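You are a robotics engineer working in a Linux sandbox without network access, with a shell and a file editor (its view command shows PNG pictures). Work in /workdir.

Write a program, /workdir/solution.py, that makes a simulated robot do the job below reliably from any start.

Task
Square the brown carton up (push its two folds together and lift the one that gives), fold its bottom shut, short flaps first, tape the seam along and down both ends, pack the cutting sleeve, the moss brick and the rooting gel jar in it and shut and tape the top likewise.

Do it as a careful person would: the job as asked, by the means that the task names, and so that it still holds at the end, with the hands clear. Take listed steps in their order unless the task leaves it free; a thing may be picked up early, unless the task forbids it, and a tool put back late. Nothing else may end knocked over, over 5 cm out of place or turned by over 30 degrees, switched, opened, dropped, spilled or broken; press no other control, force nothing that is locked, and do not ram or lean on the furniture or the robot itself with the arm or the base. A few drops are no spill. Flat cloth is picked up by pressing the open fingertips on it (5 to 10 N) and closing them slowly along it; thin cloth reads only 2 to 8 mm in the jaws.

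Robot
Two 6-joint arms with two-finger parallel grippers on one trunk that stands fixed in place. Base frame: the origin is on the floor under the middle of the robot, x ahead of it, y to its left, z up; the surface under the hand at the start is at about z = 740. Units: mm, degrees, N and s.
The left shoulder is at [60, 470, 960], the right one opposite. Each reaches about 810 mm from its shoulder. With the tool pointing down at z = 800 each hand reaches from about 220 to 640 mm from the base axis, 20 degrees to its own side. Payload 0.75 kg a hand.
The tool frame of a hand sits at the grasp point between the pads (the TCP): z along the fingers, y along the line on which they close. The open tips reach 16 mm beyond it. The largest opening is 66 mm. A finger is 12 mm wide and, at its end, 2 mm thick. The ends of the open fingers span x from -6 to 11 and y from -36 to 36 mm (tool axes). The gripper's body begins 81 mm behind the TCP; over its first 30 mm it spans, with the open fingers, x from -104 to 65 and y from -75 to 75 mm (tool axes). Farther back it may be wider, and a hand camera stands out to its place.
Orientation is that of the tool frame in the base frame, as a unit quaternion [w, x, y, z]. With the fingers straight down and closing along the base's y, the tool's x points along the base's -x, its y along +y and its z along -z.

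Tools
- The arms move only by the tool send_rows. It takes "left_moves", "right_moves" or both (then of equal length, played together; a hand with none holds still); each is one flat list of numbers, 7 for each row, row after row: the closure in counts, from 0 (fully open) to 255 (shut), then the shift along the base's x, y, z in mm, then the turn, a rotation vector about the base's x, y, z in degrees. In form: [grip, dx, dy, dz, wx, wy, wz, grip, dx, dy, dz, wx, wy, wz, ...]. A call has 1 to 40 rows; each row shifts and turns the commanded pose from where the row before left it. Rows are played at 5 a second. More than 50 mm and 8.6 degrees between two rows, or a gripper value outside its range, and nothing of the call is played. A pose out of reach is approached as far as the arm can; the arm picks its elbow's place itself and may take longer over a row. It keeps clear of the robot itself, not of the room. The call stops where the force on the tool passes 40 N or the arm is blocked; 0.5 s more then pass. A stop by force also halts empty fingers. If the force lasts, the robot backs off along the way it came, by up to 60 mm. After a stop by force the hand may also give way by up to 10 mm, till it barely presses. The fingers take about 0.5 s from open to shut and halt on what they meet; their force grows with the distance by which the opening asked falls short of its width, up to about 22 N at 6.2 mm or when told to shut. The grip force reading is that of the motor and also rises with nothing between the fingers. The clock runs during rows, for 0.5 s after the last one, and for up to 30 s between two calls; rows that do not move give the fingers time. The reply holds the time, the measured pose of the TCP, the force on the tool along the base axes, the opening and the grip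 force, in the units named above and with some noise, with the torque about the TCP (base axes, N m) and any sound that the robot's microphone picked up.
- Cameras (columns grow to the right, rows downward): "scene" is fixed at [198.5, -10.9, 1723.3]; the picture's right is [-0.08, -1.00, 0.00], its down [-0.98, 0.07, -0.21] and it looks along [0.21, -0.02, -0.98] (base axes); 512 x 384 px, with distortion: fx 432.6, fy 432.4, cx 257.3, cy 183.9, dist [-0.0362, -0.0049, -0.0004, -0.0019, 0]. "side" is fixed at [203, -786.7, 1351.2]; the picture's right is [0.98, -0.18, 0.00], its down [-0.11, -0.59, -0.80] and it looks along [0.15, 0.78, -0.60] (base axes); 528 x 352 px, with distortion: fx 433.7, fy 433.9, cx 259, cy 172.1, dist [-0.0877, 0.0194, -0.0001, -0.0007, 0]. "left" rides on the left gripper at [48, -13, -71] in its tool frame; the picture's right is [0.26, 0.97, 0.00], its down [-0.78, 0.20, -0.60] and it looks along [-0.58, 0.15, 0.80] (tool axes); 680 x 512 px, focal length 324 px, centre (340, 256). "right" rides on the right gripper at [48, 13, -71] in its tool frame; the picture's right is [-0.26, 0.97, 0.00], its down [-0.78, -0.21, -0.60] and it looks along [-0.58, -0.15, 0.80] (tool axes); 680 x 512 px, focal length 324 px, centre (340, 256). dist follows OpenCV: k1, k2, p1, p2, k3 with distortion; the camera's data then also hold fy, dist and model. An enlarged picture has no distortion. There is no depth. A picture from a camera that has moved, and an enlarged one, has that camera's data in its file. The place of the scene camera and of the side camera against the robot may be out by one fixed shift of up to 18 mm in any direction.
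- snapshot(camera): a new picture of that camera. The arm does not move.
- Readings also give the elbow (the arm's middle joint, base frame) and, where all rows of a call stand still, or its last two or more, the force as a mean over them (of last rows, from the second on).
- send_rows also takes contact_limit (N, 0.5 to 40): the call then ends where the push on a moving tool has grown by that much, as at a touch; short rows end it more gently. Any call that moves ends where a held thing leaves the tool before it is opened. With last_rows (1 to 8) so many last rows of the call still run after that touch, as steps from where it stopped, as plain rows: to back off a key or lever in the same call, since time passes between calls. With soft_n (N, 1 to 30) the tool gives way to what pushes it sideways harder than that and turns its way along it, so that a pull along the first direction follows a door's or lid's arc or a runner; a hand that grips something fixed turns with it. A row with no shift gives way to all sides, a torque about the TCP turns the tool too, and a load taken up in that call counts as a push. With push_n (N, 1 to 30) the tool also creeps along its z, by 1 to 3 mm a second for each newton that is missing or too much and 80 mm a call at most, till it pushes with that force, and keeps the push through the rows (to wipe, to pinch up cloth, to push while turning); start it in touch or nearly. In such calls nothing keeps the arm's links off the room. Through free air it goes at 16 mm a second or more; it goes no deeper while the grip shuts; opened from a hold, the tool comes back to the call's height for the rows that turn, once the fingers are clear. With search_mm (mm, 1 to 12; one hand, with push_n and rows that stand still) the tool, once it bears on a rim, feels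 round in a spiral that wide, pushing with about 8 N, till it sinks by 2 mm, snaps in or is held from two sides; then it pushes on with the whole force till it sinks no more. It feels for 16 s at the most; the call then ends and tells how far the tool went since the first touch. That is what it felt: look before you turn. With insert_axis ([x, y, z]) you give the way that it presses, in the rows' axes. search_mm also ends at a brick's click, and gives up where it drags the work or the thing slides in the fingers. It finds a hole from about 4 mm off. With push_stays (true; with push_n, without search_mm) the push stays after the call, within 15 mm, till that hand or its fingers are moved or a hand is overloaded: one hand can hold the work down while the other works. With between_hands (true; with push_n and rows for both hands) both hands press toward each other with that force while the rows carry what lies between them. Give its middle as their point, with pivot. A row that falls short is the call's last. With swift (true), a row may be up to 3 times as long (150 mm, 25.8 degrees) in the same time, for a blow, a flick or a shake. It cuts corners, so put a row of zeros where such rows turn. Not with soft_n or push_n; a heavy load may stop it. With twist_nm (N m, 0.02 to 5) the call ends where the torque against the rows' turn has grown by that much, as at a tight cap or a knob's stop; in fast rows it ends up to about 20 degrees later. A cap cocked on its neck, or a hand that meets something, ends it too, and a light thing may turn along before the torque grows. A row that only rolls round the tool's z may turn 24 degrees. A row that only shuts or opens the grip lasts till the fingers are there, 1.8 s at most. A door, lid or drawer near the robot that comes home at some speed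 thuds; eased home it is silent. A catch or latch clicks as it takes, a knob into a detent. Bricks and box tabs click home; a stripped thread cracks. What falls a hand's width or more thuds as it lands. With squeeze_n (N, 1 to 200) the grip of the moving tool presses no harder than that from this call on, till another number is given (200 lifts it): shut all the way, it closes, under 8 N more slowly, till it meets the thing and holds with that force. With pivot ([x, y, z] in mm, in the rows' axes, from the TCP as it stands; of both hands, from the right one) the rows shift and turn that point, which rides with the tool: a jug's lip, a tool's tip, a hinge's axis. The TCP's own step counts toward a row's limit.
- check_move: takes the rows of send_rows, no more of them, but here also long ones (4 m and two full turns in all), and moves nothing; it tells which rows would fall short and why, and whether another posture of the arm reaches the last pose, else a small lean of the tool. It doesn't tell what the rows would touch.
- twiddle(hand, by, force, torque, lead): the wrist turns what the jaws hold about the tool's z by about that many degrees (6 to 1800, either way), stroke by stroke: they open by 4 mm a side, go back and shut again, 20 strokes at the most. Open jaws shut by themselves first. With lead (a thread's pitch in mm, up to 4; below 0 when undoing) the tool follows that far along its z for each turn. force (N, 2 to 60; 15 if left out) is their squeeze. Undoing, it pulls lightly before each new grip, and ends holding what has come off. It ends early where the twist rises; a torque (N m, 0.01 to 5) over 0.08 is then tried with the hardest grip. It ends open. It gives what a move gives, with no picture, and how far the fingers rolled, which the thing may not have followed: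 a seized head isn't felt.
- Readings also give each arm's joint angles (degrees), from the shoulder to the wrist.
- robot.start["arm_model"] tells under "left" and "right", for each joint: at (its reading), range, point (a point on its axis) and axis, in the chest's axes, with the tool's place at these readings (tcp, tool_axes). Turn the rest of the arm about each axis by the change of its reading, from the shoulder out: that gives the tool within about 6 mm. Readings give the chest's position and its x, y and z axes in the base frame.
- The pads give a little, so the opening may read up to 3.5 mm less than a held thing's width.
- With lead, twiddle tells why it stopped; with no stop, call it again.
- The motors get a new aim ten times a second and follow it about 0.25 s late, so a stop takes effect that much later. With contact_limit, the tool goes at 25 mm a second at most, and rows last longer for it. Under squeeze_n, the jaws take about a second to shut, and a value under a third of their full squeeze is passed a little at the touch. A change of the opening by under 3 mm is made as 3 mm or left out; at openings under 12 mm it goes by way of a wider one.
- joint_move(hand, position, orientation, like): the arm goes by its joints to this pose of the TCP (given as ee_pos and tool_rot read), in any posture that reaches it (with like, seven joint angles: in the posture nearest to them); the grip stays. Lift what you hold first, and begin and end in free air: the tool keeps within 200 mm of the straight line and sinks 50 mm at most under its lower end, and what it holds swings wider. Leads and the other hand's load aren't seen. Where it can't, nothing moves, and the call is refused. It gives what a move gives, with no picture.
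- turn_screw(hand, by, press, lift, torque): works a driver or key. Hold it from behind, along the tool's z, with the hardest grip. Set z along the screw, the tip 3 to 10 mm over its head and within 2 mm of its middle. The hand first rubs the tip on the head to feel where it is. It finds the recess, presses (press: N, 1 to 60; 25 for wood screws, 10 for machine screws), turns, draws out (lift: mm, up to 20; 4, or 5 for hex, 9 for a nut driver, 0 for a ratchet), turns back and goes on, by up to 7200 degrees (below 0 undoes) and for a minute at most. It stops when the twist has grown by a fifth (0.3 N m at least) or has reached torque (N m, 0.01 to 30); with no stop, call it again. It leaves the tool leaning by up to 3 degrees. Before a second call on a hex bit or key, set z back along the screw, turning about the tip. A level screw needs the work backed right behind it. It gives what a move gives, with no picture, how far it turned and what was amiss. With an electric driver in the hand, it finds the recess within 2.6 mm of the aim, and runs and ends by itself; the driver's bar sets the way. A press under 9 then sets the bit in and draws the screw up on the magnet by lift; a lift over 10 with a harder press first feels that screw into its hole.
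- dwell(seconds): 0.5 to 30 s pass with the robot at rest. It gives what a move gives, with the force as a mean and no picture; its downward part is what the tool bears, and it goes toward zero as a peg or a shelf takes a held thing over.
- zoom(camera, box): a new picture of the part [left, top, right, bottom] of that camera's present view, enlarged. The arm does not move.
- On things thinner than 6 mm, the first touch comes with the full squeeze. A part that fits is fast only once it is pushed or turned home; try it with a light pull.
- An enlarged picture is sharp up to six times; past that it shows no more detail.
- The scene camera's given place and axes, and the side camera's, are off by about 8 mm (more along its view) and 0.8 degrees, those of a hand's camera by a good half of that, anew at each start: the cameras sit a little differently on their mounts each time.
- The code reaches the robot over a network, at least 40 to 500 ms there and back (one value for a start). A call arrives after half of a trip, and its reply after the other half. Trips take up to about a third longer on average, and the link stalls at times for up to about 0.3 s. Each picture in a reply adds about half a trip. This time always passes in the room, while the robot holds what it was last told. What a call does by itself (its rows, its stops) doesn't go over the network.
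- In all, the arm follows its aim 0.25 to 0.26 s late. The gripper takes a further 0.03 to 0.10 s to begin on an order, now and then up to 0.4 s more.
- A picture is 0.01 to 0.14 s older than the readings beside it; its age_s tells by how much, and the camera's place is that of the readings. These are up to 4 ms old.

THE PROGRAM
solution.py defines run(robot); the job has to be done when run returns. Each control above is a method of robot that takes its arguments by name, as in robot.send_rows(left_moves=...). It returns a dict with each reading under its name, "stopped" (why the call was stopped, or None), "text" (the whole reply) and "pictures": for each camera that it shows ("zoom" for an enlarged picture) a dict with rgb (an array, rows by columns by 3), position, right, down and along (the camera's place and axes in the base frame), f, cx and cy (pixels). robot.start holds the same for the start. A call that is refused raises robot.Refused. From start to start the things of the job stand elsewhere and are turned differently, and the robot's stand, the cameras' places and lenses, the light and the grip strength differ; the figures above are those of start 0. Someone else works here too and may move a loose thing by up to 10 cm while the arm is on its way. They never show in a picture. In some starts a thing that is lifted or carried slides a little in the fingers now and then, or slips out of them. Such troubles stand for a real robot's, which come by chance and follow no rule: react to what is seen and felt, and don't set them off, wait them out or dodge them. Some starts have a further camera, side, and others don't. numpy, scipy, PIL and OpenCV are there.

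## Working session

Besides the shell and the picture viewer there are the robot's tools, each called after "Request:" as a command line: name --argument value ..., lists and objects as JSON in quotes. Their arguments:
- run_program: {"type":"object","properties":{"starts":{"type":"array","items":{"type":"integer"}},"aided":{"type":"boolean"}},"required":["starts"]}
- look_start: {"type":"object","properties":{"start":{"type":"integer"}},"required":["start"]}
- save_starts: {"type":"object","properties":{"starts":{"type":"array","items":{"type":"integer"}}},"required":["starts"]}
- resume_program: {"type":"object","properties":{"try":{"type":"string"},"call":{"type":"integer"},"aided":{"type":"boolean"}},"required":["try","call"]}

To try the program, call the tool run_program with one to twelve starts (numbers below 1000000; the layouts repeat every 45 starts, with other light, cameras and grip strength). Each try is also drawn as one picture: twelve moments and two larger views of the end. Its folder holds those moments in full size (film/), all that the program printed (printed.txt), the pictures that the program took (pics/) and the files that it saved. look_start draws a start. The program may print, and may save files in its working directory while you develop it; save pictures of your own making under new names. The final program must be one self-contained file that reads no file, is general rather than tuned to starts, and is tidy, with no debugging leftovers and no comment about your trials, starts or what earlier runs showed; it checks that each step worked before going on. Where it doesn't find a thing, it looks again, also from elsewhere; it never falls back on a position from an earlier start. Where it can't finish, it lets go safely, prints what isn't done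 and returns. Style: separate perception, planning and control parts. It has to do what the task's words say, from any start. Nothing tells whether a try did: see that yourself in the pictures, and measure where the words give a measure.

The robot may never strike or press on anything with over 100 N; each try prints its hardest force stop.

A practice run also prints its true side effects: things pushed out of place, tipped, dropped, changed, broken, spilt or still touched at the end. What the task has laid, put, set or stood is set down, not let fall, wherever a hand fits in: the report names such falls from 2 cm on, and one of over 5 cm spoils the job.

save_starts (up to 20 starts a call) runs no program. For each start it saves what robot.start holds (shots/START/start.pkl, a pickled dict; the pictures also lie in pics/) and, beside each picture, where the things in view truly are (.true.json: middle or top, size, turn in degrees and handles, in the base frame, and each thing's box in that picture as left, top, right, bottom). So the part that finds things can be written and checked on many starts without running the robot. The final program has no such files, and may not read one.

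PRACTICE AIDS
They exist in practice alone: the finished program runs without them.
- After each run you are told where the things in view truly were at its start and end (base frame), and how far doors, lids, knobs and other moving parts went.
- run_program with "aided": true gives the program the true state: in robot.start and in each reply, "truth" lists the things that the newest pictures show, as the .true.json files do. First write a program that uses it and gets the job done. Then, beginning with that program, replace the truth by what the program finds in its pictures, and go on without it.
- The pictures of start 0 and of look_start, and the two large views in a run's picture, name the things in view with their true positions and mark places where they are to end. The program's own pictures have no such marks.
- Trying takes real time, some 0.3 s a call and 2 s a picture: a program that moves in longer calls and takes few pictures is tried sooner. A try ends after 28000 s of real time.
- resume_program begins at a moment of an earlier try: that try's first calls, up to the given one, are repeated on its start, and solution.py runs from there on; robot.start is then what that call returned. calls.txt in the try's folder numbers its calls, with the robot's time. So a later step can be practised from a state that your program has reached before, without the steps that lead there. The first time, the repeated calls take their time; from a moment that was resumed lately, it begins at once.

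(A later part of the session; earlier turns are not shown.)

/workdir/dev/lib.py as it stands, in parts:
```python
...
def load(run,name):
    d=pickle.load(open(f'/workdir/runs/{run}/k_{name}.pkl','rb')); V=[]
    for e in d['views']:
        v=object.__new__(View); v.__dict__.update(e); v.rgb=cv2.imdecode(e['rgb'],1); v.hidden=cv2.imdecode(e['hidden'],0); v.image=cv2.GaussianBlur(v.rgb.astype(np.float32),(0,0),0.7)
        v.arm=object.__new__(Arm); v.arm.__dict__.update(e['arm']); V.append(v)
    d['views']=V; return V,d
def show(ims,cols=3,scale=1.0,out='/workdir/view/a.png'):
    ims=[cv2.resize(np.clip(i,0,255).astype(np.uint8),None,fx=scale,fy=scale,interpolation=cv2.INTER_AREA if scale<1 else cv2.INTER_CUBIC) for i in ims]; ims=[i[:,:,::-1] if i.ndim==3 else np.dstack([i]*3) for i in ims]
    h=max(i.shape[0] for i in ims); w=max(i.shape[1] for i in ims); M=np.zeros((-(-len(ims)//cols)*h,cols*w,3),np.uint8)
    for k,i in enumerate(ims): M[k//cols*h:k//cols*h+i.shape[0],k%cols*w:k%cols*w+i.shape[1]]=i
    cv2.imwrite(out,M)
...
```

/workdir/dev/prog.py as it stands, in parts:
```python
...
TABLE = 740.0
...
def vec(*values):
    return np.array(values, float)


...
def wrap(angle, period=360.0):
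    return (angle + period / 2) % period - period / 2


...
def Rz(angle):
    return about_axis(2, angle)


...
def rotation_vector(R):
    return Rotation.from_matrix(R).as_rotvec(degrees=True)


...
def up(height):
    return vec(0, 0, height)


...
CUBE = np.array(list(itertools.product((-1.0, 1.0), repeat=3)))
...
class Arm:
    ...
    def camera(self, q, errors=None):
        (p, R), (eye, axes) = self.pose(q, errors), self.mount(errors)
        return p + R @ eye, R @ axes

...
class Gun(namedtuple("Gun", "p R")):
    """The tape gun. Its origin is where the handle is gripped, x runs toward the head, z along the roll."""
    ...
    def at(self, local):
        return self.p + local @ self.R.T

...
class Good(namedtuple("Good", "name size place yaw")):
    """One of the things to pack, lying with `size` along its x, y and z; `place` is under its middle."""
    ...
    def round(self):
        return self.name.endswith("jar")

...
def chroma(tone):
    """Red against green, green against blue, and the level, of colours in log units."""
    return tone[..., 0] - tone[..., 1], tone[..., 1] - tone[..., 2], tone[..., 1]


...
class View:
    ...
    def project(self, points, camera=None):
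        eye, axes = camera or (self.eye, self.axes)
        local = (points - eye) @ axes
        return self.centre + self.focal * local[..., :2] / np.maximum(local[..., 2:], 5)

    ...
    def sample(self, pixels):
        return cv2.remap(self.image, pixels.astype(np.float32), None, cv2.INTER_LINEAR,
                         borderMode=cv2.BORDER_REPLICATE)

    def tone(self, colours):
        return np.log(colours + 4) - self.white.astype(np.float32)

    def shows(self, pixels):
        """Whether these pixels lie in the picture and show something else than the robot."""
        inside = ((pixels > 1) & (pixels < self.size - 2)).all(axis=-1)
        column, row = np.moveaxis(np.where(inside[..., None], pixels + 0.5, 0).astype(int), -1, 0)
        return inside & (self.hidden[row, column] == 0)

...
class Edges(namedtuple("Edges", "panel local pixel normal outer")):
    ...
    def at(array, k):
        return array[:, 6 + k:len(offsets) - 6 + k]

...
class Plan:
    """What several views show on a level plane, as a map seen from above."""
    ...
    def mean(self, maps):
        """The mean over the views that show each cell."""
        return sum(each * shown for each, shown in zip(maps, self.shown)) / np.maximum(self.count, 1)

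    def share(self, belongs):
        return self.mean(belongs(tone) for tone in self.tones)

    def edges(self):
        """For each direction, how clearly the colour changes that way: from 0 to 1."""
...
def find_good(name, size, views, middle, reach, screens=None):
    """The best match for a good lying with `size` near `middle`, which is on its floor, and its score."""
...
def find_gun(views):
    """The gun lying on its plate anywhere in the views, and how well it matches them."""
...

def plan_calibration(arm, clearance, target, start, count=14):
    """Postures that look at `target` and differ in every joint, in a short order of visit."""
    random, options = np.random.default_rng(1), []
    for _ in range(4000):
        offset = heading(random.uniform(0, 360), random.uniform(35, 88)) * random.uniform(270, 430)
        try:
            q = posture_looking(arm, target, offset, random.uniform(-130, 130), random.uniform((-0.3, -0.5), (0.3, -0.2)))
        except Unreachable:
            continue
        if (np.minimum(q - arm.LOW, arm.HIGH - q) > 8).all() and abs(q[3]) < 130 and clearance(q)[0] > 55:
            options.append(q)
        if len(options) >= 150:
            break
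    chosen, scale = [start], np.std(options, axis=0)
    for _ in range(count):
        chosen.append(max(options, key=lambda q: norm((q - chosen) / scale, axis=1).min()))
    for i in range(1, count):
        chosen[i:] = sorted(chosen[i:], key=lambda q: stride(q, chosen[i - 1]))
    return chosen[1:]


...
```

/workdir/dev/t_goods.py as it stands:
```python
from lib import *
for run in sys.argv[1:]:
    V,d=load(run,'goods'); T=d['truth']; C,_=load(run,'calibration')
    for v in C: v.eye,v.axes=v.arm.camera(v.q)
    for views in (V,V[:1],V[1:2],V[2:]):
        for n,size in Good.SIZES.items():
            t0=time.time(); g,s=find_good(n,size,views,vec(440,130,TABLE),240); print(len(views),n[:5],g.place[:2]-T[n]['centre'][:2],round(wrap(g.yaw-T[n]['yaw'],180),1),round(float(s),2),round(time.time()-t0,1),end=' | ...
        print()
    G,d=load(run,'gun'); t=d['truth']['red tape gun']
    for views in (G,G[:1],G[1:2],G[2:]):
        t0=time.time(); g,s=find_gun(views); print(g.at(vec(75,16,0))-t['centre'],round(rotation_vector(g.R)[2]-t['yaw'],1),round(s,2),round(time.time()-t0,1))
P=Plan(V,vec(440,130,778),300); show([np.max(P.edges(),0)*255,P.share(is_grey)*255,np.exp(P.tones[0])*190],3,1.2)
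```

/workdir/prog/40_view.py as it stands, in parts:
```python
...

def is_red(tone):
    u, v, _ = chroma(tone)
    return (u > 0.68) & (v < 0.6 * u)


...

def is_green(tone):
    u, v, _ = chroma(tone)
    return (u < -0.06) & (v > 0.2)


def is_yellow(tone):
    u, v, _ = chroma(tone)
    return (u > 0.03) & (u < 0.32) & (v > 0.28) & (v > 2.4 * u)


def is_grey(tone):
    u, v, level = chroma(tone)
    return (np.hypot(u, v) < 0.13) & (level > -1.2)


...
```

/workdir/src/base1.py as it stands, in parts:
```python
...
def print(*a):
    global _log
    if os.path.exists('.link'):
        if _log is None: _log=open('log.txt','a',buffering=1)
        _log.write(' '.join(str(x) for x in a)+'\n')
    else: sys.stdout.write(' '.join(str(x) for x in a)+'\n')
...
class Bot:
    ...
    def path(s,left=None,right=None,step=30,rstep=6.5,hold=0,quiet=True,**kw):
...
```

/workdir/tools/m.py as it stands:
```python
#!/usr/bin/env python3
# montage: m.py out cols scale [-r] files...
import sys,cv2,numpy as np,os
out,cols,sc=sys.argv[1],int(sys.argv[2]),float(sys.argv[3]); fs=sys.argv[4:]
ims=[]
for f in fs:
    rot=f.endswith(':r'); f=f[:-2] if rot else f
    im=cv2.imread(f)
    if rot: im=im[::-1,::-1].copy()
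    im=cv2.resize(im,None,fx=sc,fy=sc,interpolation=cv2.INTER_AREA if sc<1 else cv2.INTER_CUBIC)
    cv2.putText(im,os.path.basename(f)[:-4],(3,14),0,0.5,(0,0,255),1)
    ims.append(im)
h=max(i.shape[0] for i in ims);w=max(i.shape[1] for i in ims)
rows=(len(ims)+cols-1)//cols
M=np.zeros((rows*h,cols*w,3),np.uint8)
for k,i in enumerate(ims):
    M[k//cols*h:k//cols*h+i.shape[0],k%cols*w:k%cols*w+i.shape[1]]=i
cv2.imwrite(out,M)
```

```bash
cd /workdir && cat dev/build.sh; cat src/base1.py | head -120; python - <<'E'
import json
for t in json.load(open('/workdir/shots/43/pics/000_scene.true.json')) if __import__('os').path.exists('/workdir/shots/43/pics/000_scene.true.json') else []: print(t)
E
ls shots/43 shots/43/pics
```

```text
#!/bin/bash
# build.sh : final program -> dev/prog.py
cd /workdir; cat prog/*.py > dev/prog.py
import os, sys, json, pickle, math, time, re, numpy as np, cv2
from scipy.spatial.transform import Rotation as Rot
from scipy.optimize import least_squares
np.set_printoptions(precision=1, suppress=True, linewidth=200)
_log=None
def print(*a):
    global _log
    if os.path.exists('.link'):
        if _log is None: _log=open('log.txt','a',buffering=1)
        _log.write(' '.join(str(x) for x in a)+'\n')
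    else: sys.stdout.write(' '.join(str(x) for x in a)+'\n')
def q2R(q): return Rot.from_quat([q[1],q[2],q[3],q[0]]).as_matrix()
def R2q(R):
    q=Rot.from_matrix(R).as_quat(); return [float(q[3]),float(q[0]),float(q[1]),float(q[2])]
def rv(v): return cv2.Rodrigues(np.radians(np.array(v,float)))[0]
def lg(R): return np.degrees(Rot.from_matrix(R).as_rotvec())
def V(*a): return np.array(a,float)
norm=np.linalg.norm
def unit(v):
    v=np.array(v,float); return v/norm(v)
def frame(z,x):
    z=unit(z); x=np.array(x,float); x=unit(x-z*(x@z)); return np.c_[x,np.cross(z,x),z]
def sind(a): return math.sin(math.radians(a))
def cosd(a): return math.cos(math.radians(a))
DOWN=frame([0,0,-1],[-1,0,0])
H=('left','right')
def levers(h,q):
    p,R,e,w=fk(h,q); s=1 if h=='right' else -1
    B=Rz(s*q[0]); F=B@Ry(q[1]+q[2]); c=w+R[:,2]*100
    t=lambda ax,o,pt: (ax[1]*(pt[0]-o[0])-ax[0]*(pt[1]-o[1]))/400
    return np.array([0,t(B[:,1],SH[h],e*0.4+c*0.6),t(B[:,1],e,c*0.7+e*0.3),t(F[:,2]*s,w,c),t((F@Rz(s*q[3]))[:,1],w,c),0])
SAG=V(0,1.6,0.6,1.7,1.0,0)
def ikn(h,p,R,q0):
    a=ik(h,p,R)
    if a is None: return None
    b=ik(h,p,R,True)
    for q in (a,b): q[[3,5]]+=360*np.round((q0[[3,5]]-q[[3,5]])/360)
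    return a if np.abs(a-q0).sum()<=np.abs(b-q0).sum() else b
class Bot:
    def __init__(s,robot):
        s.r=robot; s.last=robot.start; s.n=0; s.truth={}
        s.p={};s.R={};s.q={};s.s={};s.cp={};s.cR={};s.bp={};s.bR={}
        for h in H:
            s.p[h]=s.pos(h); s.R[h]=s.rot(h); s.q[h]=ikn(h,s.p[h],s.R[h],s.Q(h)); s.s[h]=np.zeros(6)
            s.cp[h],s.cR[h]=fk(h,s.q[h]-SAG*levers(h,s.q[h]))[:2]; s.bp[h]=np.zeros(3); s.bR[h]=np.eye(3)
        s.g={h:(0 if s.last[h+'_gripper_width']>64 else 255) for h in H}
        s.upd(s.last); s.base=0
        f=globals().get('RESUME')
        if f: s.__dict__.update(f); s.truth.update({t['name'].replace('brown carton ',''):t for t in s.last.get('truth',[])})
    def save(s,tag):
        d={k:getattr(s,k) for k in ('p','R','q','s','cp','cR','bp','bR','g','truth')}; d['base']=s.base+s.n
        d['mem']=getattr(s,'mem',{})
        pickle.dump(d,open(f'st_{tag}.pkl','wb')); print('== saved',tag,'call',d['base'])
    def upd(s,r):
        for t in r.get('truth',[]): s.truth[t['name'].replace('brown carton ','')]=t
    def pos(s,h): return np.array(s.last[h+'_ee_pos'])
    def rot(s,h): return q2R(s.last[h+'_tool_rot'])
    def Q(s,h): return np.array(s.last[h+'_joint angles'])[[0,1,3,4,5,6]]
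    def F(s,h): return np.array(s.last[h+'_wrist_force'])
    def W(s,h): return s.last[h+'_gripper_width']
    def err(s,h): return s.pos(h)-s.p[h]
    def aim(s,h,p,R):
        q=ikn(h,p+s.bp[h],R@s.bR[h],s.q[h])
        if q is None: raise RuntimeError(f'unreachable {h} {p}')
        if (q<QLO).any() or (q>QHI).any(): raise RuntimeError(f'limit {h} {p} {q}')
        s.s[h]=np.clip(s.s[h]+(q-s.q[h])/0.15,-1,1); s.q[h]=q
        T=levers(h,q); de=V(0.15,0.4+0.75*abs(T[1]),0.36,0.17,0.22,0.2)*0.95
        pc,Rc=fk(h,q-SAG*T+de*s.s[h])[:2]
        row=np.r_[pc-s.cp[h],lg(Rc@s.cR[h].T)]; s.cp[h],s.cR[h]=pc,Rc
        return row
    def path(s,left=None,right=None,step=30,rstep=6.5,hold=0,quiet=True,**kw):
        W={h:w for h,w in zip(H,(left,right)) if w}
        N=max(len(w) for w in W.values()); rows={h:[] for h in W}; tr={h:[(s.cp[h],s.cR[h])] for h in W}
        for i in range(N):
            seg={}
            for h,w in W.items():
                e=list(w[min(i,len(w)-1)])+[None]*2
                p=s.p[h] if e[0] is None else np.array(e[0],float); R=s.R[h] if e[1] is None else e[1]; g=s.g[h] if e[2] is None else e[2]
                seg[h]=(s.p[h],s.R[h],p-s.p[h],lg(R@s.R[h].T),s.g[h],g); s.p[h],s.R[h],s.g[h]=p,R,g
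            n=max([1]+[int(np.ceil(max(norm(e[2])/step,norm(e[3])/rstep)-1e-6)) for e in seg.values()])
            for k in range(1,n+1):
                rr={h:s.aim(h,p+d*k/n,rv(w*k/n)@R) for h,(p,R,d,w,g0,g) in seg.items()}
                m=max([1]+[int(np.ceil(max(norm(x[:3])/49,norm(x[3:])/8.5))) for x in rr.values()])
                for h in W:
                    g0,g=seg[h][4:]
                    if kw.get('ramp'): g=g0+(g-g0)*k/n
                    for j in range(m):
                        rows[h].append([g,*(rr[h]/m)]); a,b=tr[h][-1]; tr[h].append((a+rr[h][:3]/m,rv(rr[h][3:]/m)@b))
        kw.pop('ramp',None)
        for h in W: rows[h]+=[[s.g[h],0,0,0,0,0,0]]*hold; tr[h]+=[tr[h][-1]]*hold
        n=len(rows[h])
        for i in range(0,n,40):
            r=s.r.send_rows(**{h+'_moves':[float(x) for row in rows[h][i:i+40] for x in row] for h in W},**kw); s.last=r; s.upd(r); s.n+=1
            if r['stopped']: break
        if not quiet or r['stopped']:
            for h in W: s.show(h)
        if r['stopped']:
            print('STOPPED',r['stopped'][:250])
            m=re.search(r'row (\d+)',r['stopped']); k=i+int(m.group(1)) if m else n
            for h in W:
                s.p[h],s.R[h]=s.pos(h),s.rot(h); s.q[h]=ikn(h,s.p[h],s.R[h],s.Q(h))
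                if "row's line" in r['stopped']:
                    T=tr[h][max(0,k-7):k+1]
                    c=[(a[0]+(b[0]-a[0])*t,rv(lg(b[1]@a[1].T)*t)@a[1]) for a,b in zip(T,T[1:]) for t in np.linspace(0,1,11)]
                    s.cp[h],s.cR[h]=min(c,key=lambda e:norm(e[0]-s.p[h])+norm(lg(e[1]@s.R[h].T)))
                else: s.cp[h],s.cR[h]=s.p[h],s.R[h]
        for l in r['text'].splitlines():
            if re.search('sound|hear|micro',l): print('SOUND',l)
        return r
    def jump(s,h,p,R,flip=False):
        p=np.array(p,float); q=ik(h,p+s.bp[h],R@s.bR[h],flip); pc,Rc=fk(h,q-SAG*levers(h,q))[:2]
        if __name__!='dry':
            s.last=s.r.joint_move(hand=h,position=[float(x) for x in pc],orientation=R2q(Rc),like=[float(x) for x in np.insert(q,2,0)]); s.upd(s.last); s.n+=1
        s.p[h],s.R[h],s.q[h],s.cp[h],s.cR[h]=p,R,q,pc,Rc; s.s[h]=np.zeros(6); s.show(h); print(s.Q(h),q)
    def show(s,h):
        print(f"[{s.base+s.n}]",h[0],'want',s.p[h],'err',s.err(h),'rot',lg(s.rot(h)@s.R[h].T),'F',s.F(h),'w',s.W(h))
    def go(s,h,p=None,R=None,g=None,**kw): return s.path(**{h:[(p,R,g)]},**kw)
    def by(s,h,d,**kw): return s.go(h,s.p[h]+d,**kw)
    def settle(s,*hs,n=2,tol=1.2):
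        for i in range(n):
time_s
things
shots/43:
pics
start.pkl

shots/43/pics:
000_left.json
000_left.png
000_left.true.json
000_right.json
000_right.png
000_right.true.json
000_scene.json
000_scene.png
000_scene.true.json
000_side.json
000_side.png
000_side.true.json
```

```bash
cd /workdir && python - <<'E'
import json
for t in json.load(open('/workdir/shots/43/pics/000_scene.true.json'))['things']: print(t)
E
tools/m.py view/a.png 3 1.0 shots/43/pics/000_scene.png shots/10/pics/000_scene.png shots/21/pics/000_scene.png shots/28/pics/000_scene.png shots/4/pics/000_scene.png shots/36/pics/000_scene.png
```

```text
{'name': 'brown carton', 'centre': [430.0, -145.0, 742.0], 'size': [220.0, 101.0, 4.0], 'yaw': -90.0, 'tilt': 0, 'foot_top_z': [740.0, 743.0], 'box': [238, 210, 326, 256]}
{'name': 'cutting sleeve', 'centre': [560.0, 120.0, 759.0], 'size': [140.0, 42.0, 38.0], 'yaw': -90.0, 'tilt': 0, 'foot_top_z': [740.0, 778.0], 'box': [113, 222, 154, 270]}
{'name': 'brown carton inside', 'top': [385.0, -145.0, 818.0], 'size': [208.0, 138.0], 'yaw': -90.0}
{'name': 'moss brick', 'centre': [460.0, 120.0, 756.0], 'size': [85.0, 52.0, 32.0], 'yaw': -90.0, 'tilt': 0, 'foot_top_z': [740.0, 772.0], 'box': [195, 257, 210, 283]}
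{'name': 'rooting gel jar', 'centre': [360.0, 120.0, 760.0], 'size': [48.0, 48.0, 40.0], 'yaw': -90.0, 'tilt': 0, 'foot_top_z': [740.0, 780.0], 'box': [206, 290, 233, 325]}
{'name': 'brown carton front bottom flap', 'centre': [341.0, -145.0, 742.0], 'handles': [[311.0, -109.0, 742.0]], 'moves': 'turns', 'axis': [0.0, 1.0, 0.0], 'pivot': [379.0, -145.0, 742.0], 'now': 0.0, 'shut_open': [90.0, 0.0], 'box': [275, 211, 373, 279]}
{'name': 'brown carton left bottom flap', 'centre': [345.0, -110.0, 748.0], 'handles': [[315.0, -134.0, 749.0]], 'moves': 'turns', 'axis': [0.0, -1.0, 0.03], 'pivot': [383.0, -110.0, 748.0], 'now': 0.0, 'shut_open': [90.0, 0.0], 'box': [274, 210, 351, 276]}
{'name': 'brown carton back bottom flap', 'centre': [341.0, -295.0, 751.0], 'handles': [[311.0, -331.0, 751.0]], 'moves': 'turns', 'axis': [0.0, -1.0, 0.0], 'pivot': [379.0, -295.0, 751.0], 'now': 0.0, 'shut_open': [90.0, 0.0], 'box': [325, 160, 414, 231]}
{'name': 'brown carton left wall', 'centre': [430.0, -110.0, 748.0], 'moves': 'turns', 'axis': [-1.0, 0.0, 0.0], 'pivot': [430.0, -185.0, 749.0], 'now': 2.0, 'shut_open': [90.0, 0.0], 'box': [239, 186, 322, 253]}
{'name': 'brown carton back wall', 'centre': [430.0, -295.0, 751.0], 'moves': 'turns', 'axis': [-1.0, 0.0, 0.0], 'pivot': [430.0, -405.0, 749.0], 'now': 178.0, 'shut_open': [90.0, 0.0], 'box': [288, 138, 386, 211]}
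{'name': 'brown carton front top flap', 'centre': [519.0, -145.0, 742.0], 'handles': [[549.0, -145.0, 742.0]], 'moves': 'turns', 'axis': [0.0, -1.0, 0.0], 'pivot': [481.0, -145.0, 742.0], 'now': 0.0, 'shut_open': [90.0, 0.0], 'box': [223, 178, 288, 224]}
{'name': 'brown carton left top flap', 'centre': [515.0, -110.0, 748.0], 'handles': [[545.0, -110.0, 748.0]], 'moves': 'turns', 'axis': [0.0, 1.0, -0.03], 'pivot': [477.0, -110.0, 748.0], 'now': 0.0, 'shut_open': [90.0, 0.0], 'box': [221, 174, 288, 225]}
{'name': 'brown carton back top flap', 'centre': [519.0, -295.0, 751.0], 'handles': [[549.0, -295.0, 751.0]], 'moves': 'turns', 'axis': [0.0, 1.0, 0.0], 'pivot': [481.0, -295.0, 751.0], 'now': 0.0, 'shut_open': [90.0, 0.0], 'box': [274, 127, 351, 184]}
{'name': 'red tape gun', 'centre': [470.0, -560.0, 769.0], 'size': [307.0, 125.0, 58.0], 'yaw': 0.0, 'tilt': 0, 'foot_top_z': [740.0, 798.0], 'handles': [[376.0, -577.0, 769.0]], 'box': [362, 80, 455, 138]}
```

View /workdir/view/a.png

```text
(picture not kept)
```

```bash
cd /workdir && dev/build.sh && cd dev && time python t_goods.py 064_start10 064_start21 064_start28 064_start4 064_start36
```

```text
6 cutti [-3.   1.5] 0.0 0.58 0.3 | 6 moss  [-2.  3.] 0.0 0.75 0.2 | 6 rooti [-3.   1.5] 82.0 0.76 0.1 | 
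1 cutti [-2.5  2. ] 0.5 0.59 0.2 | 1 moss  [-2.   2.5] 0.0 0.79 0.1 | 1 rooti [-2.5  1.5] 82.0 0.76 0.0 | 
1 cutti [-2.5  1. ] 0.0 0.66 0.2 | 1 moss  [ 53.5 -59. ] 4.0 0.02 0.1 | 1 rooti [ 135.  -157.5] 82.0 0.01 0.0 | 
4 cutti [-3.   1.5] 0.0 0.55 0.2 | 4 moss  [-2.  4.] 1.0 0.65 0.2 | 4 rooti [-4.   1.5] 82.0 0.78 0.1 | 
[-3.7  0.5  0. ] 1.0 0.61 0.1
[-4.1  0.2  0. ] 1.5 0.66 0.0
[-2.8 -0.7  0. ] -1.8 0.58 0.0Traceback (most recent call last):
  File "/workdir/dev/t_goods.py", line 11, in <module>
    t0=time.time(); g,s=find_gun(views); print(g.at(vec(75,16,0))-t['centre'],round(rotation_vector(g.R)[2]-t['yaw'],1),round(s,2),round(time.time()-t0,1))
                                               ^^^^
AttributeError: 'NoneType' object has no attribute 'at'

real	0m2.425s
user	0m2.487s
sys	0m0.148s
```

```bash
cd /workdir/dev && cat > t_goods.py <<'E'
from lib import *
for run in sys.argv[1:]:
    V,d=load(run,'goods'); T=d['truth']; print(run)
    for n,size in Good.SIZES.items():
        g,s=find_good(n,size,V,vec(440,130,TABLE),240); print(' ',n[:5],g.place[:2]-T[n]['centre'][:2],round(wrap(g.yaw-T[n]['yaw'],180),1),round(float(s),2),[round(float(find_good(n,size,[v],vec(*T[n]['centre'][:2],TABLE),12)[1]),2) for v in V],T[n]['centre'],T[n]['yaw'])
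    G,d=load(run,'gun'); t=d['truth']['red tape gun']
    for views in (G,G[:1],G[1:2]):
        g,s=find_gun(views); print('  gun',g.at(vec(75,16,0))-t['centre'],round(rotation_vector(g.R)[2]-t['yaw'],1),round(s,2),end='')
    print()
ims=[]
for run in sys.argv[1:]:
    V,d=load(run,'goods'); ims+=[v.rgb for v in V]
show(ims,6,0.4)
E
python t_goods.py 064_start10 064_start21 064_start28 064_start4 064_start36
```

```text
064_start10
  cutti [-3.   1.5] 0.0 0.58 [0.52, 0.63, 0.38, 0.42, 0.54, 0.18] [451.0, 46.0, 759.0] -74.0
  moss  [-2.  3.] 0.0 0.75 [0.68, 0.01, 0.26, 0.11, 0.38, 0.03] [363.0, 46.0, 756.0] -81.0
  rooti [-3.   1.5] 82.0 0.76 [0.7, 0.0, 0.0, 0.01, 0.76, 0.0] [279.0, 87.0, 760.0] -82.0
  gun [-3.7  0.5  0. ] 1.0 0.61  gun [-4.1  0.2  0. ] 1.5 0.66  gun [-2.8 -0.7  0. ] -1.8 0.58
064_start21
  cutti [-1. -4.] 0.0 0.59 [0.51, 0.58, 0.43, 0.2, 0.43, 0.12] [512.0, 83.0, 759.0] -121.0
  moss  [ 0.  -2.5] 1.0 0.77 [0.6, 0.12, 0.62, 0.57, 0.57, 0.52] [402.0, 82.0, 756.0] -91.0
  rooti [ 0.5 -3. ] -57.0 0.74 [0.72, 0.0, 0.0, 0.47, 0.69, 0.0] [319.0, 129.0, 760.0] -123.0
  gun [-5.4 -3.4  0. ] -0.2 0.6  gun [-5.4 -3.4  0. ] -0.2 0.57  gun [-7.  -4.7  0. ] -1.5 0.65
064_start28
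  cutti [4.  3.5] 0.5 0.62 [0.13, 0.47, 0.53, 0.0, 0.33, 0.0] [605.0, 148.0, 759.0] -87.0
  moss  [4. 3.] -0.5 0.75 [0.17, 0.6, 0.59, 0.02, 0.37, 0.01] [519.0, 144.0, 756.0] -113.0
  rooti [4. 3.] -84.0 0.8 [0.77, 0.13, 0.76, 0.73, 0.7, 0.75] [412.0, 177.0, 760.0] -96.0
  gun [4.6 0.2 0. ] -0.0 0.26  gun [4.6 0.2 0. ] -0.0 0.2  gun [ 7.1 -2.3  0. ] -1.0 0.31
064_start4
  cutti [3.5 0. ] 0.5 0.62 [0.43, 0.5, 0.02, 0.46, 0.37, 0.04] [558.0, 2.0, 759.0] -90.0
  moss  [6.  0.5] -1.0 0.79 [0.53, 0.56, 0.41, 0.48, 0.5, 0.14] [450.0, 21.0, 756.0] -71.0
  rooti [ 6. -1.] -80.0 0.81 [0.74, 0.05, 0.69, 0.03, 0.38, 0.0] [366.0, -1.0, 760.0] -100.0
  gun [ 82.4 -13.9   0. ] 139.5 -0.11  gun [-111.7  -53.4    0. ] 34.0 -0.4  gun [-137.5   -0.1    0. ] -11.0 -0.63
064_start36
  cutti [-0.5 -5.5] 0.5 0.49 [0.43, 0.5, 0.1, 0.02, 0.38, 0.15] [499.0, 28.0, 759.0] -80.0
  moss  [-1.5 -4.5] 0.0 0.71 [0.55, 0.49, 0.62, 0.55, 0.39, 0.12] [414.0, 12.0, 756.0] -93.0
  rooti [ 6. 20.] 57.0 0.13 [0.28, 0.0, 0.0, 0.18, 0.08, 0.0] [324.0, 27.0, 760.0] -57.0
  gun [-3.3 -7.   0. ] -1.2 0.51  gun [-3.1 -7.3  0. ] -1.0 0.39  gun [-4.5 -7.7  0. ] -3.0 0.64
```

View /workdir/view/a.png

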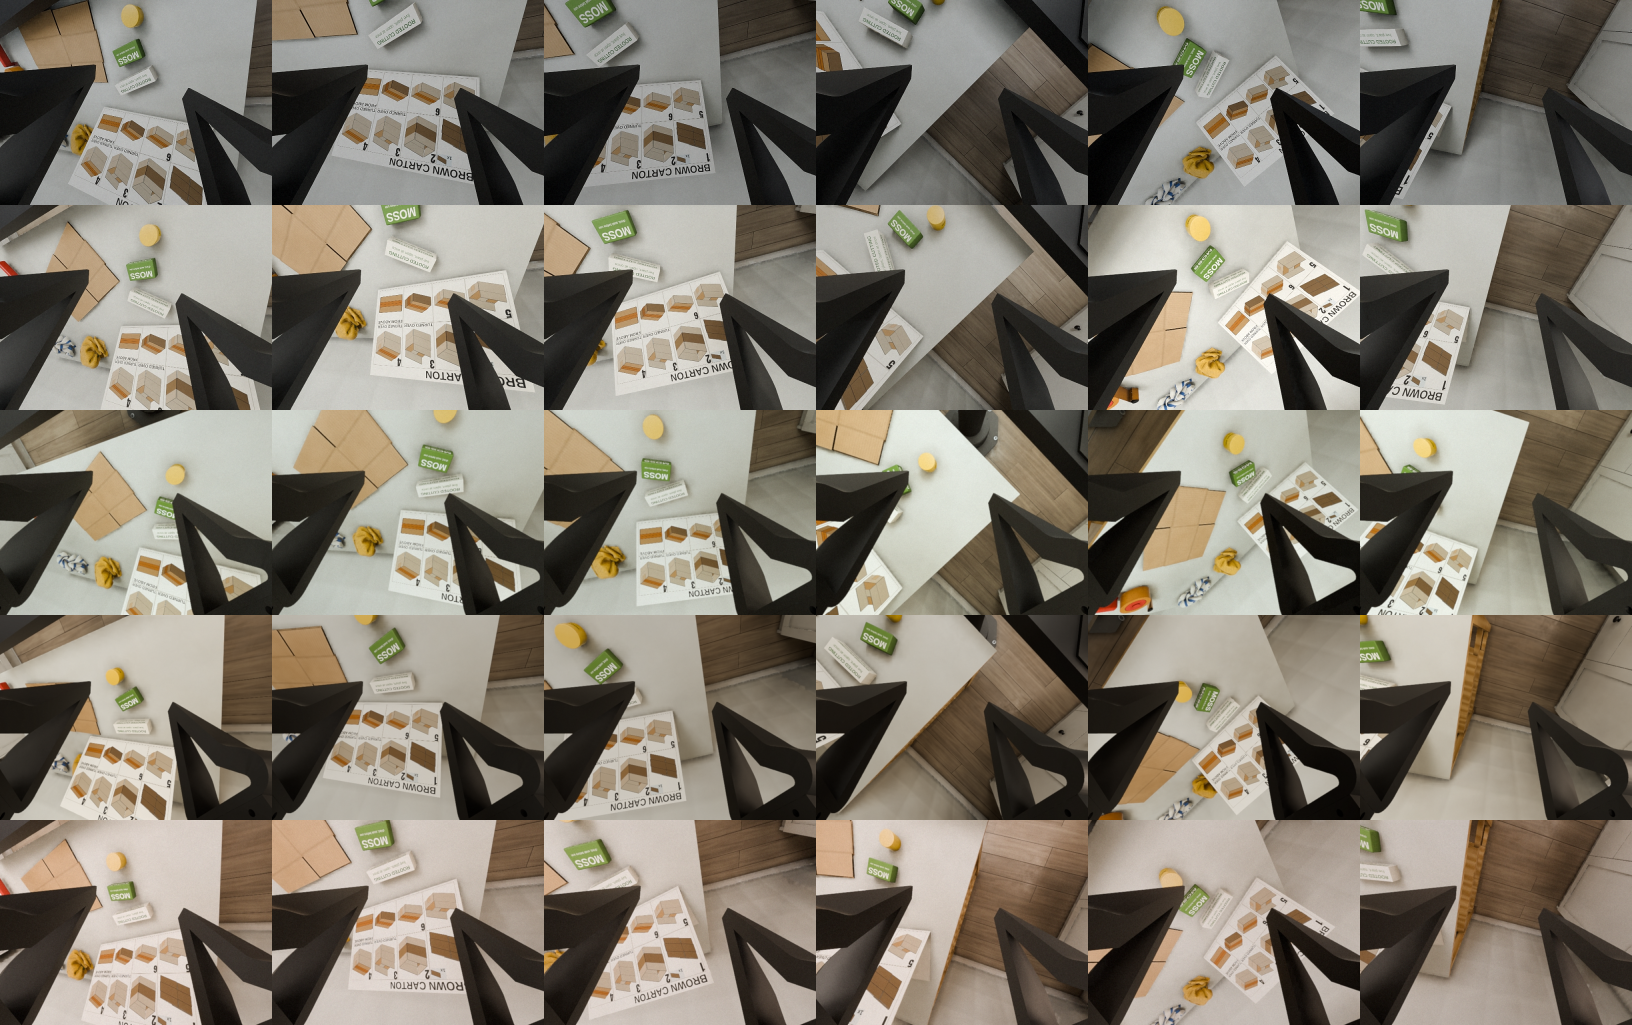

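```bash
cd /workdir/dev && cat > t_col.py <<'E'
from lib import *
np.set_printoptions(precision=2)
ims=[]
for run in ['064_start10','064_start21','064_start28','064_start4','064_start36']:
    V,d=load(run,'goods'); T=d['truth']; print(run,np.exp(V[0].white))
    def col(views,p):
        o=[]
        for v in views:
            px=v.project(p+CUBE*(4,4,0))
            if v.shows(px).all(): o.append(np.r_[chroma(v.tone(v.sample(px[None])).mean((0,1)))])
        return np.array(o)
    print(' jar',col(V,vec(*T['rooting gel jar']['centre'])+up(20)).tolist() and col(V,vec(*T['rooting gel jar']['centre'])+up(20)).round(2).tolist())
    print(' card',col(V,vec(*T['brown carton']['centre'])+vec(30,70,5)).round(2).tolist())
    G,d=load(run,'gun'); t=d['truth']['red tape gun']; R=Rz(t['yaw']); g=Gun(vec(*t['centre'])-R@vec(75,16,0),R)
    print(' handle',col(G,g.at(vec(-12,0,14))).round(2).tolist(),'hub',col(G,g.at(vec(114.5+22,27,25))).round(2).tolist(),'tape',col(G,g.at(vec(114.5-45,27,25))).round(2).tolist(),np.exp(G[0].white))
    ims+=[v.rgb for v in G]
show(ims,4,0.6)
E
python t_col.py
```

```text
064_start10 [161.5 163.  161.5]
 jar [[0.14000000059604645, 0.49000000953674316, 0.03999999910593033], [0.1599999964237213, 0.6000000238418579, 0.05000000074505806]]
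 card [[0.1599999964237213, 0.2199999988079071, -0.11999999731779099]]
 handle [[0.7400000095367432, 0.10000000149011612, -0.5199999809265137]] hub [[1.309999942779541, 0.5199999809265137, -1.2100000381469727], [1.4500000476837158, 0.9200000166893005, -1.440000057220459]] tape [[0.6600000262260437, 0.7300000190734863, -0.8299999833106995], [0.6299999952316284, 1.3600000143051147, -0.8600000143051147]] [161.5 161.5 157. ]
064_start21 [201. 200. 193.]
 jar [[0.12999999523162842, 0.3700000047683716, -0.05000000074505806], [0.11999999731779099, 0.30000001192092896, -0.09000000357627869], [0.14000000059604645, 0.47999998927116394, 0.07000000029802322]]
 card [[0.14000000059604645, 0.1899999976158142, -0.18000000715255737], [0.15000000596046448, 0.1899999976158142, -0.14000000059604645], [0.14000000059604645, 0.1899999976158142, -0.1599999964237213], [0.14000000059604645, 0.18000000715255737, -0.029999999329447746]]
 handle [[0.75, 0.11999999731779099, -0.7200000286102295], [0.8600000143051147, 0.1899999976158142, -0.7699999809265137]] hub [[1.059999942779541, 0.3199999928474426, -1.0700000524520874], [1.090000033378601, 0.36000001430511475, -1.0399999618530273]] tape [[0.6100000143051147, 0.6700000166893005, -0.699999988079071], [0.6899999976158142, 0.7400000095367432, -0.7300000190734863]] [213.5 206.  193.5]
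064_start28 [209.   212.99 203.48]
 jar [[0.14000000059604645, 0.4099999964237213, -0.05000000074505806], [0.14000000059604645, 0.38999998569488525, -0.05999999865889549], [0.11999999731779099, 0.3499999940395355, 0.05999999865889549], [0.17000000178813934, 0.6200000047683716, -0.07999999821186066], [0.12999999523162842, 0.3799999952316284, 0.05000000074505806]]
 card [[0.17000000178813934, 0.23999999463558197, -0.23000000417232513], [0.1599999964237213, 0.23999999463558197, -0.23999999463558197], [0.17000000178813934, 0.23999999463558197, -0.12999999523162842], [0.18000000715255737, 0.25999999046325684, -0.2199999988079071]]
 handle [[1.0399999618530273, 0.3799999952316284, -0.9599999785423279], [1.1100000143051147, 0.4699999988079071, -1.100000023841858]] hub [[1.309999942779541, 1.2799999713897705, -1.2799999713897705], [1.2899999618530273, 1.1699999570846558, -1.3200000524520874]] tape [[0.41999998688697815, 1.3300000429153442, -0.38999998569488525], [0.4300000071525574, 1.5, -0.47999998927116394]] [179.5 179.  170. ]
064_start4 [186.5 181.5 170. ]
 jar [[0.1599999964237213, 0.5899999737739563, 0.07000000029802322], [0.1599999964237213, 0.5699999928474426, -0.05000000074505806], [0.17000000178813934, 0.6399999856948853, 0.0]]
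 card [[0.20999999344348907, 0.3199999928474426, -0.18000000715255737], [0.20999999344348907, 0.3199999928474426, -0.28999999165534973], [0.20999999344348907, 0.30000001192092896, -0.20000000298023224]]
 handle [[1.1299999952316284, 0.4399999976158142, -1.059999942779541], [1.25, 0.7400000095367432, -1.2599999904632568]] hub [[1.4600000381469727, 1.5800000429153442, -1.4900000095367432], [1.4500000476837158, 1.4600000381469727, -1.5299999713897705]] tape [[0.4399999976158142, 1.7200000286102295, -0.46000000834465027], [0.46000000834465027, 2.369999885559082, -0.5299999713897705]] [175.5 172.5 161.5]
064_start36 [203.5 193.  184. ]
 jar [[0.10000000149011612, 0.1899999976158142, 0.07999999821186066], [0.09000000357627869, 0.1899999976158142, 0.05999999865889549], [0.10000000149011612, 0.2199999988079071, -0.0]]
 card [[0.14000000059604645, 0.1599999964237213, -0.10999999940395355], [0.15000000596046448, 0.1599999964237213, -0.10999999940395355]]
 handle [[0.7400000095367432, 0.17000000178813934, -0.6399999856948853], [0.8299999833106995, 0.23000000417232513, -0.5899999737739563]] hub [[1.0499999523162842, 0.4099999964237213, -0.9399999976158142], [1.0099999904632568, 0.36000001430511475, -0.800000011920929]] tape [[0.5, 0.7699999809265137, -0.47999998927116394], [0.47999998927116394, 0.7200000286102295, -0.36000001430511475]] [196.5 183.5 172. ]
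```

View /workdir/view/a.png

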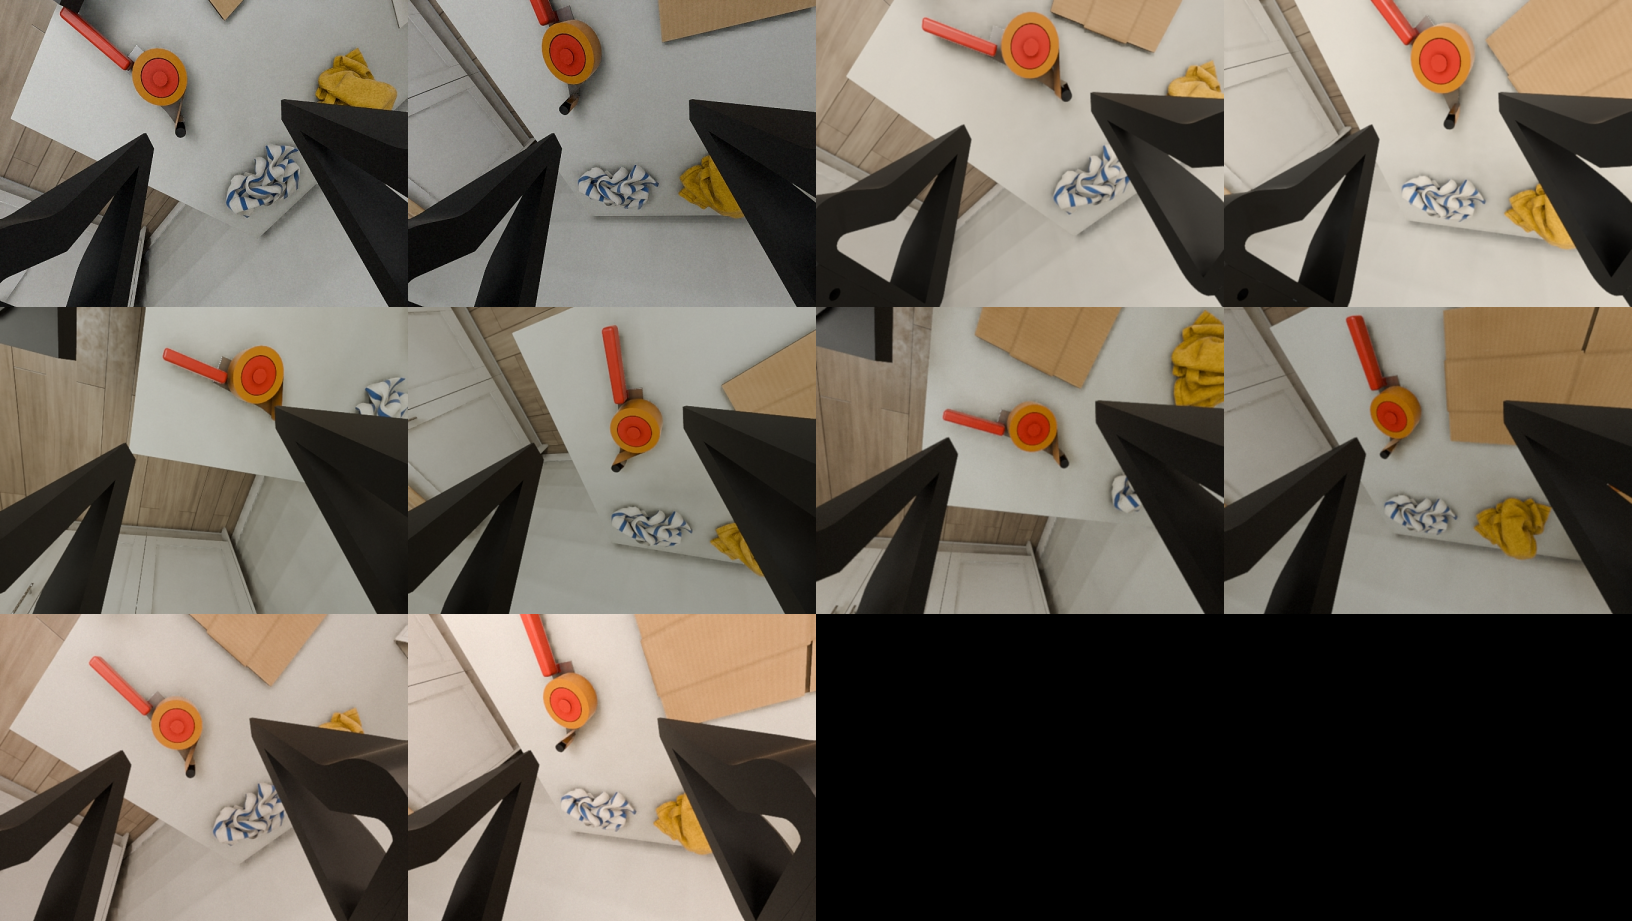

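```bash
cd /workdir && python - <<'E'
import re
p='prog/40_view.py'; s=open(p).read()
a=s.index('def is_red(tone):'); b=s.index('def is_green(tone):')
s=s[:a]+'''def is_warm(tone, low, high, saturation):
    """Whether a colour's hue lies in a range that runs from 0 for red to 1 for yellow."""
    green, blue = np.exp(tone[..., 1] - tone[..., 0]), np.exp(tone[..., 2] - tone[..., 0])
    return (1 - blue > saturation) & (green - blue > low * (1 - blue)) & (green - blue < high * (1 - blue))


def is_red(tone):
    return is_warm(tone, -0.2, 0.3, 0.5)


def is_orange(tone):
    return is_warm(tone, 0.3, 0.66, 0.58)


def is_yellow(tone):
    return is_warm(tone, 0.57, 0.95, 0.17)


'''+s[b:]
a=s.index('def is_yellow(tone):\n    u, v'); b=s.index('def is_grey(tone):')
s=s[:a]+s[b:]
open(p,'w').write(s)
E
dev/build.sh; cd dev; python t_goods.py 064_start10 064_start21 064_start28 064_start4 064_start36
```

```text
064_start10
  cutti [-3.   1.5] 0.0 0.58 [0.52, 0.63, 0.38, 0.42, 0.54, 0.18] [451.0, 46.0, 759.0] -74.0
  moss  [-2.  3.] 0.0 0.75 [0.68, 0.01, 0.26, 0.11, 0.38, 0.03] [363.0, 46.0, 756.0] -81.0
  rooti [-3.   1.5] 82.0 0.76 [0.7, 0.0, 0.0, 0.01, 0.76, 0.0] [279.0, 87.0, 760.0] -82.0
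  gun [-3.8 -0.9  0. ] 0.3 0.79  gun [-3.3  1.2  0. ] 2.0 0.73  gun [-3.4 -0.5  0. ] -1.0 0.81
064_start21
  cutti [-1. -4.] 0.0 0.59 [0.51, 0.58, 0.43, 0.2, 0.43, 0.12] [512.0, 83.0, 759.0] -121.0
  moss  [ 0.  -2.5] 1.0 0.77 [0.6, 0.12, 0.62, 0.57, 0.57, 0.52] [402.0, 82.0, 756.0] -91.0
  rooti [ 0.5 -3. ] -57.0 0.74 [0.72, 0.0, 0.0, 0.47, 0.69, 0.0] [319.0, 129.0, 760.0] -123.0
  gun [-5.1 -2.2  0. ] 0.5 0.7  gun [-5.1 -2.2  0. ] 0.3 0.72  gun [-6.3 -3.4  0. ] -1.0 0.71
064_start28
  cutti [4.  3.5] 0.5 0.62 [0.13, 0.47, 0.53, 0.0, 0.33, 0.0] [605.0, 148.0, 759.0] -87.0
  moss  [4. 3.] -0.5 0.75 [0.17, 0.6, 0.59, 0.02, 0.37, 0.01] [519.0, 144.0, 756.0] -113.0
  rooti [4. 3.] -84.0 0.8 [0.77, 0.13, 0.76, 0.73, 0.7, 0.75] [412.0, 177.0, 760.0] -96.0
  gun [4.1 1.  0. ] 0.5 0.83  gun [5.1 0.7 0. ] 0.2 0.84  gun [4.1 1.4 0. ] 1.0 0.8
064_start4
  cutti [3.5 0. ] 0.5 0.62 [0.43, 0.5, 0.02, 0.46, 0.37, 0.04] [558.0, 2.0, 759.0] -90.0
  moss  [6.  0.5] -1.0 0.79 [0.53, 0.56, 0.41, 0.48, 0.5, 0.14] [450.0, 21.0, 756.0] -71.0
  rooti [ 6. -1.] -80.0 0.81 [0.74, 0.04, 0.69, 0.04, 0.38, 0.0] [366.0, -1.0, 760.0] -100.0
  gun [4.2 0.1 0. ] -0.5 0.75  gun [ 7.  -1.1  0. ] -1.0 0.7  gun [5.4 2.  0. ] 1.0 0.78
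064_start36
  cutti [-0.5 -5.5] 0.5 0.49 [0.43, 0.5, 0.1, 0.02, 0.38, 0.15] [499.0, 28.0, 759.0] -80.0
  moss  [-1.5 -4.5] 0.0 0.71 [0.55, 0.49, 0.62, 0.55, 0.39, 0.12] [414.0, 12.0, 756.0] -93.0
  rooti [-0.5 -5. ] 57.0 0.62 [0.64, 0.0, 0.0, 0.62, 0.2, 0.0] [324.0, 27.0, 760.0] -57.0
  gun [-4.7 -6.8  0. ] -1.5 0.68  gun [-3.5 -7.7  0. ] -1.0 0.59  gun [-4.8 -6.6  0. ] -1.7 0.79
```

```bash
cd /workdir/dev && cat > t_table.py <<'E'
from lib import *
ims=[]
for run in ['064_start10','064_start21','064_start28','064_start4','064_start36']:
    V,d=load(run,'goods'); C,_=load(run,'calibration'); G,_=load(run,'gun')
    for v in C: v.eye,v.axes=v.arm.camera(v.q)
    print({k:(t.get('centre'),t.get('yaw'),t.get('size')) for k,t in d['truth'].items() if not any(w in k for w in('flap','wall','inside','gun','sleeve','moss','jar'))})
    t0=time.time(); P=Plan(V+C+G,vec(450,-100,TABLE),640); E=np.max(P.edges(),0); print(time.time()-t0)
    o=lambda a:a[150:-100][::-1,::-1]
    ims+=[o(np.dstack([P.mean(np.exp(t[...,k]) for t in P.tones) for k in range(3)])*190),o(E*400),o(P.share(is_grey)*255)]
show(ims,3,0.75)
E
python t_table.py
```

```text
{'brown carton': ([307.0, -167.0, 742.0], -98.0, [220.0, 101.0, 4.0]), 'yellow t-shirt': ([758.0, -376.0, 772.0], None, None), 'carton leaflet': ([690.0, 40.0, 873.0], -102.0, [420.0, 193.0, 265.0]), 'tea towel': ([756.0, -682.0, 763.0], None, None)}
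3.383153200149536
{'brown carton': ([373.0, -171.0, 742.0], -61.0, [220.0, 101.0, 4.0]), 'carton leaflet': ([713.0, 136.0, 873.0], -86.0, [420.0, 193.0, 265.0])}
2.935839891433716
{'brown carton': ([462.0, -91.0, 742.0], -64.0, [220.0, 101.0, 4.0]), 'carton leaflet': ([841.0, 173.0, 873.0], -100.0, [420.0, 193.0, 265.0])}
2.8456270694732666
{'brown carton': ([474.0, -281.0, 742.0], -99.0, [220.0, 101.0, 4.0]), 'carton leaflet': ([738.0, -63.0, 873.0], -96.0, [420.0, 193.0, 265.0]), 'yellow t-shirt': ([858.0, -426.0, 772.0], None, None), 'tea towel': ([856.0, -732.0, 763.0], None, None)}
2.785874366760254
{'brown carton': ([361.0, -230.0, 742.0], -80.0, [220.0, 101.0, 4.0]), 'carton leaflet': ([704.0, 27.0, 873.0], -77.0, [420.0, 193.0, 265.0]), 'yellow t-shirt': ([808.0, -426.0, 772.0], None, None)}
2.914337635040283
```

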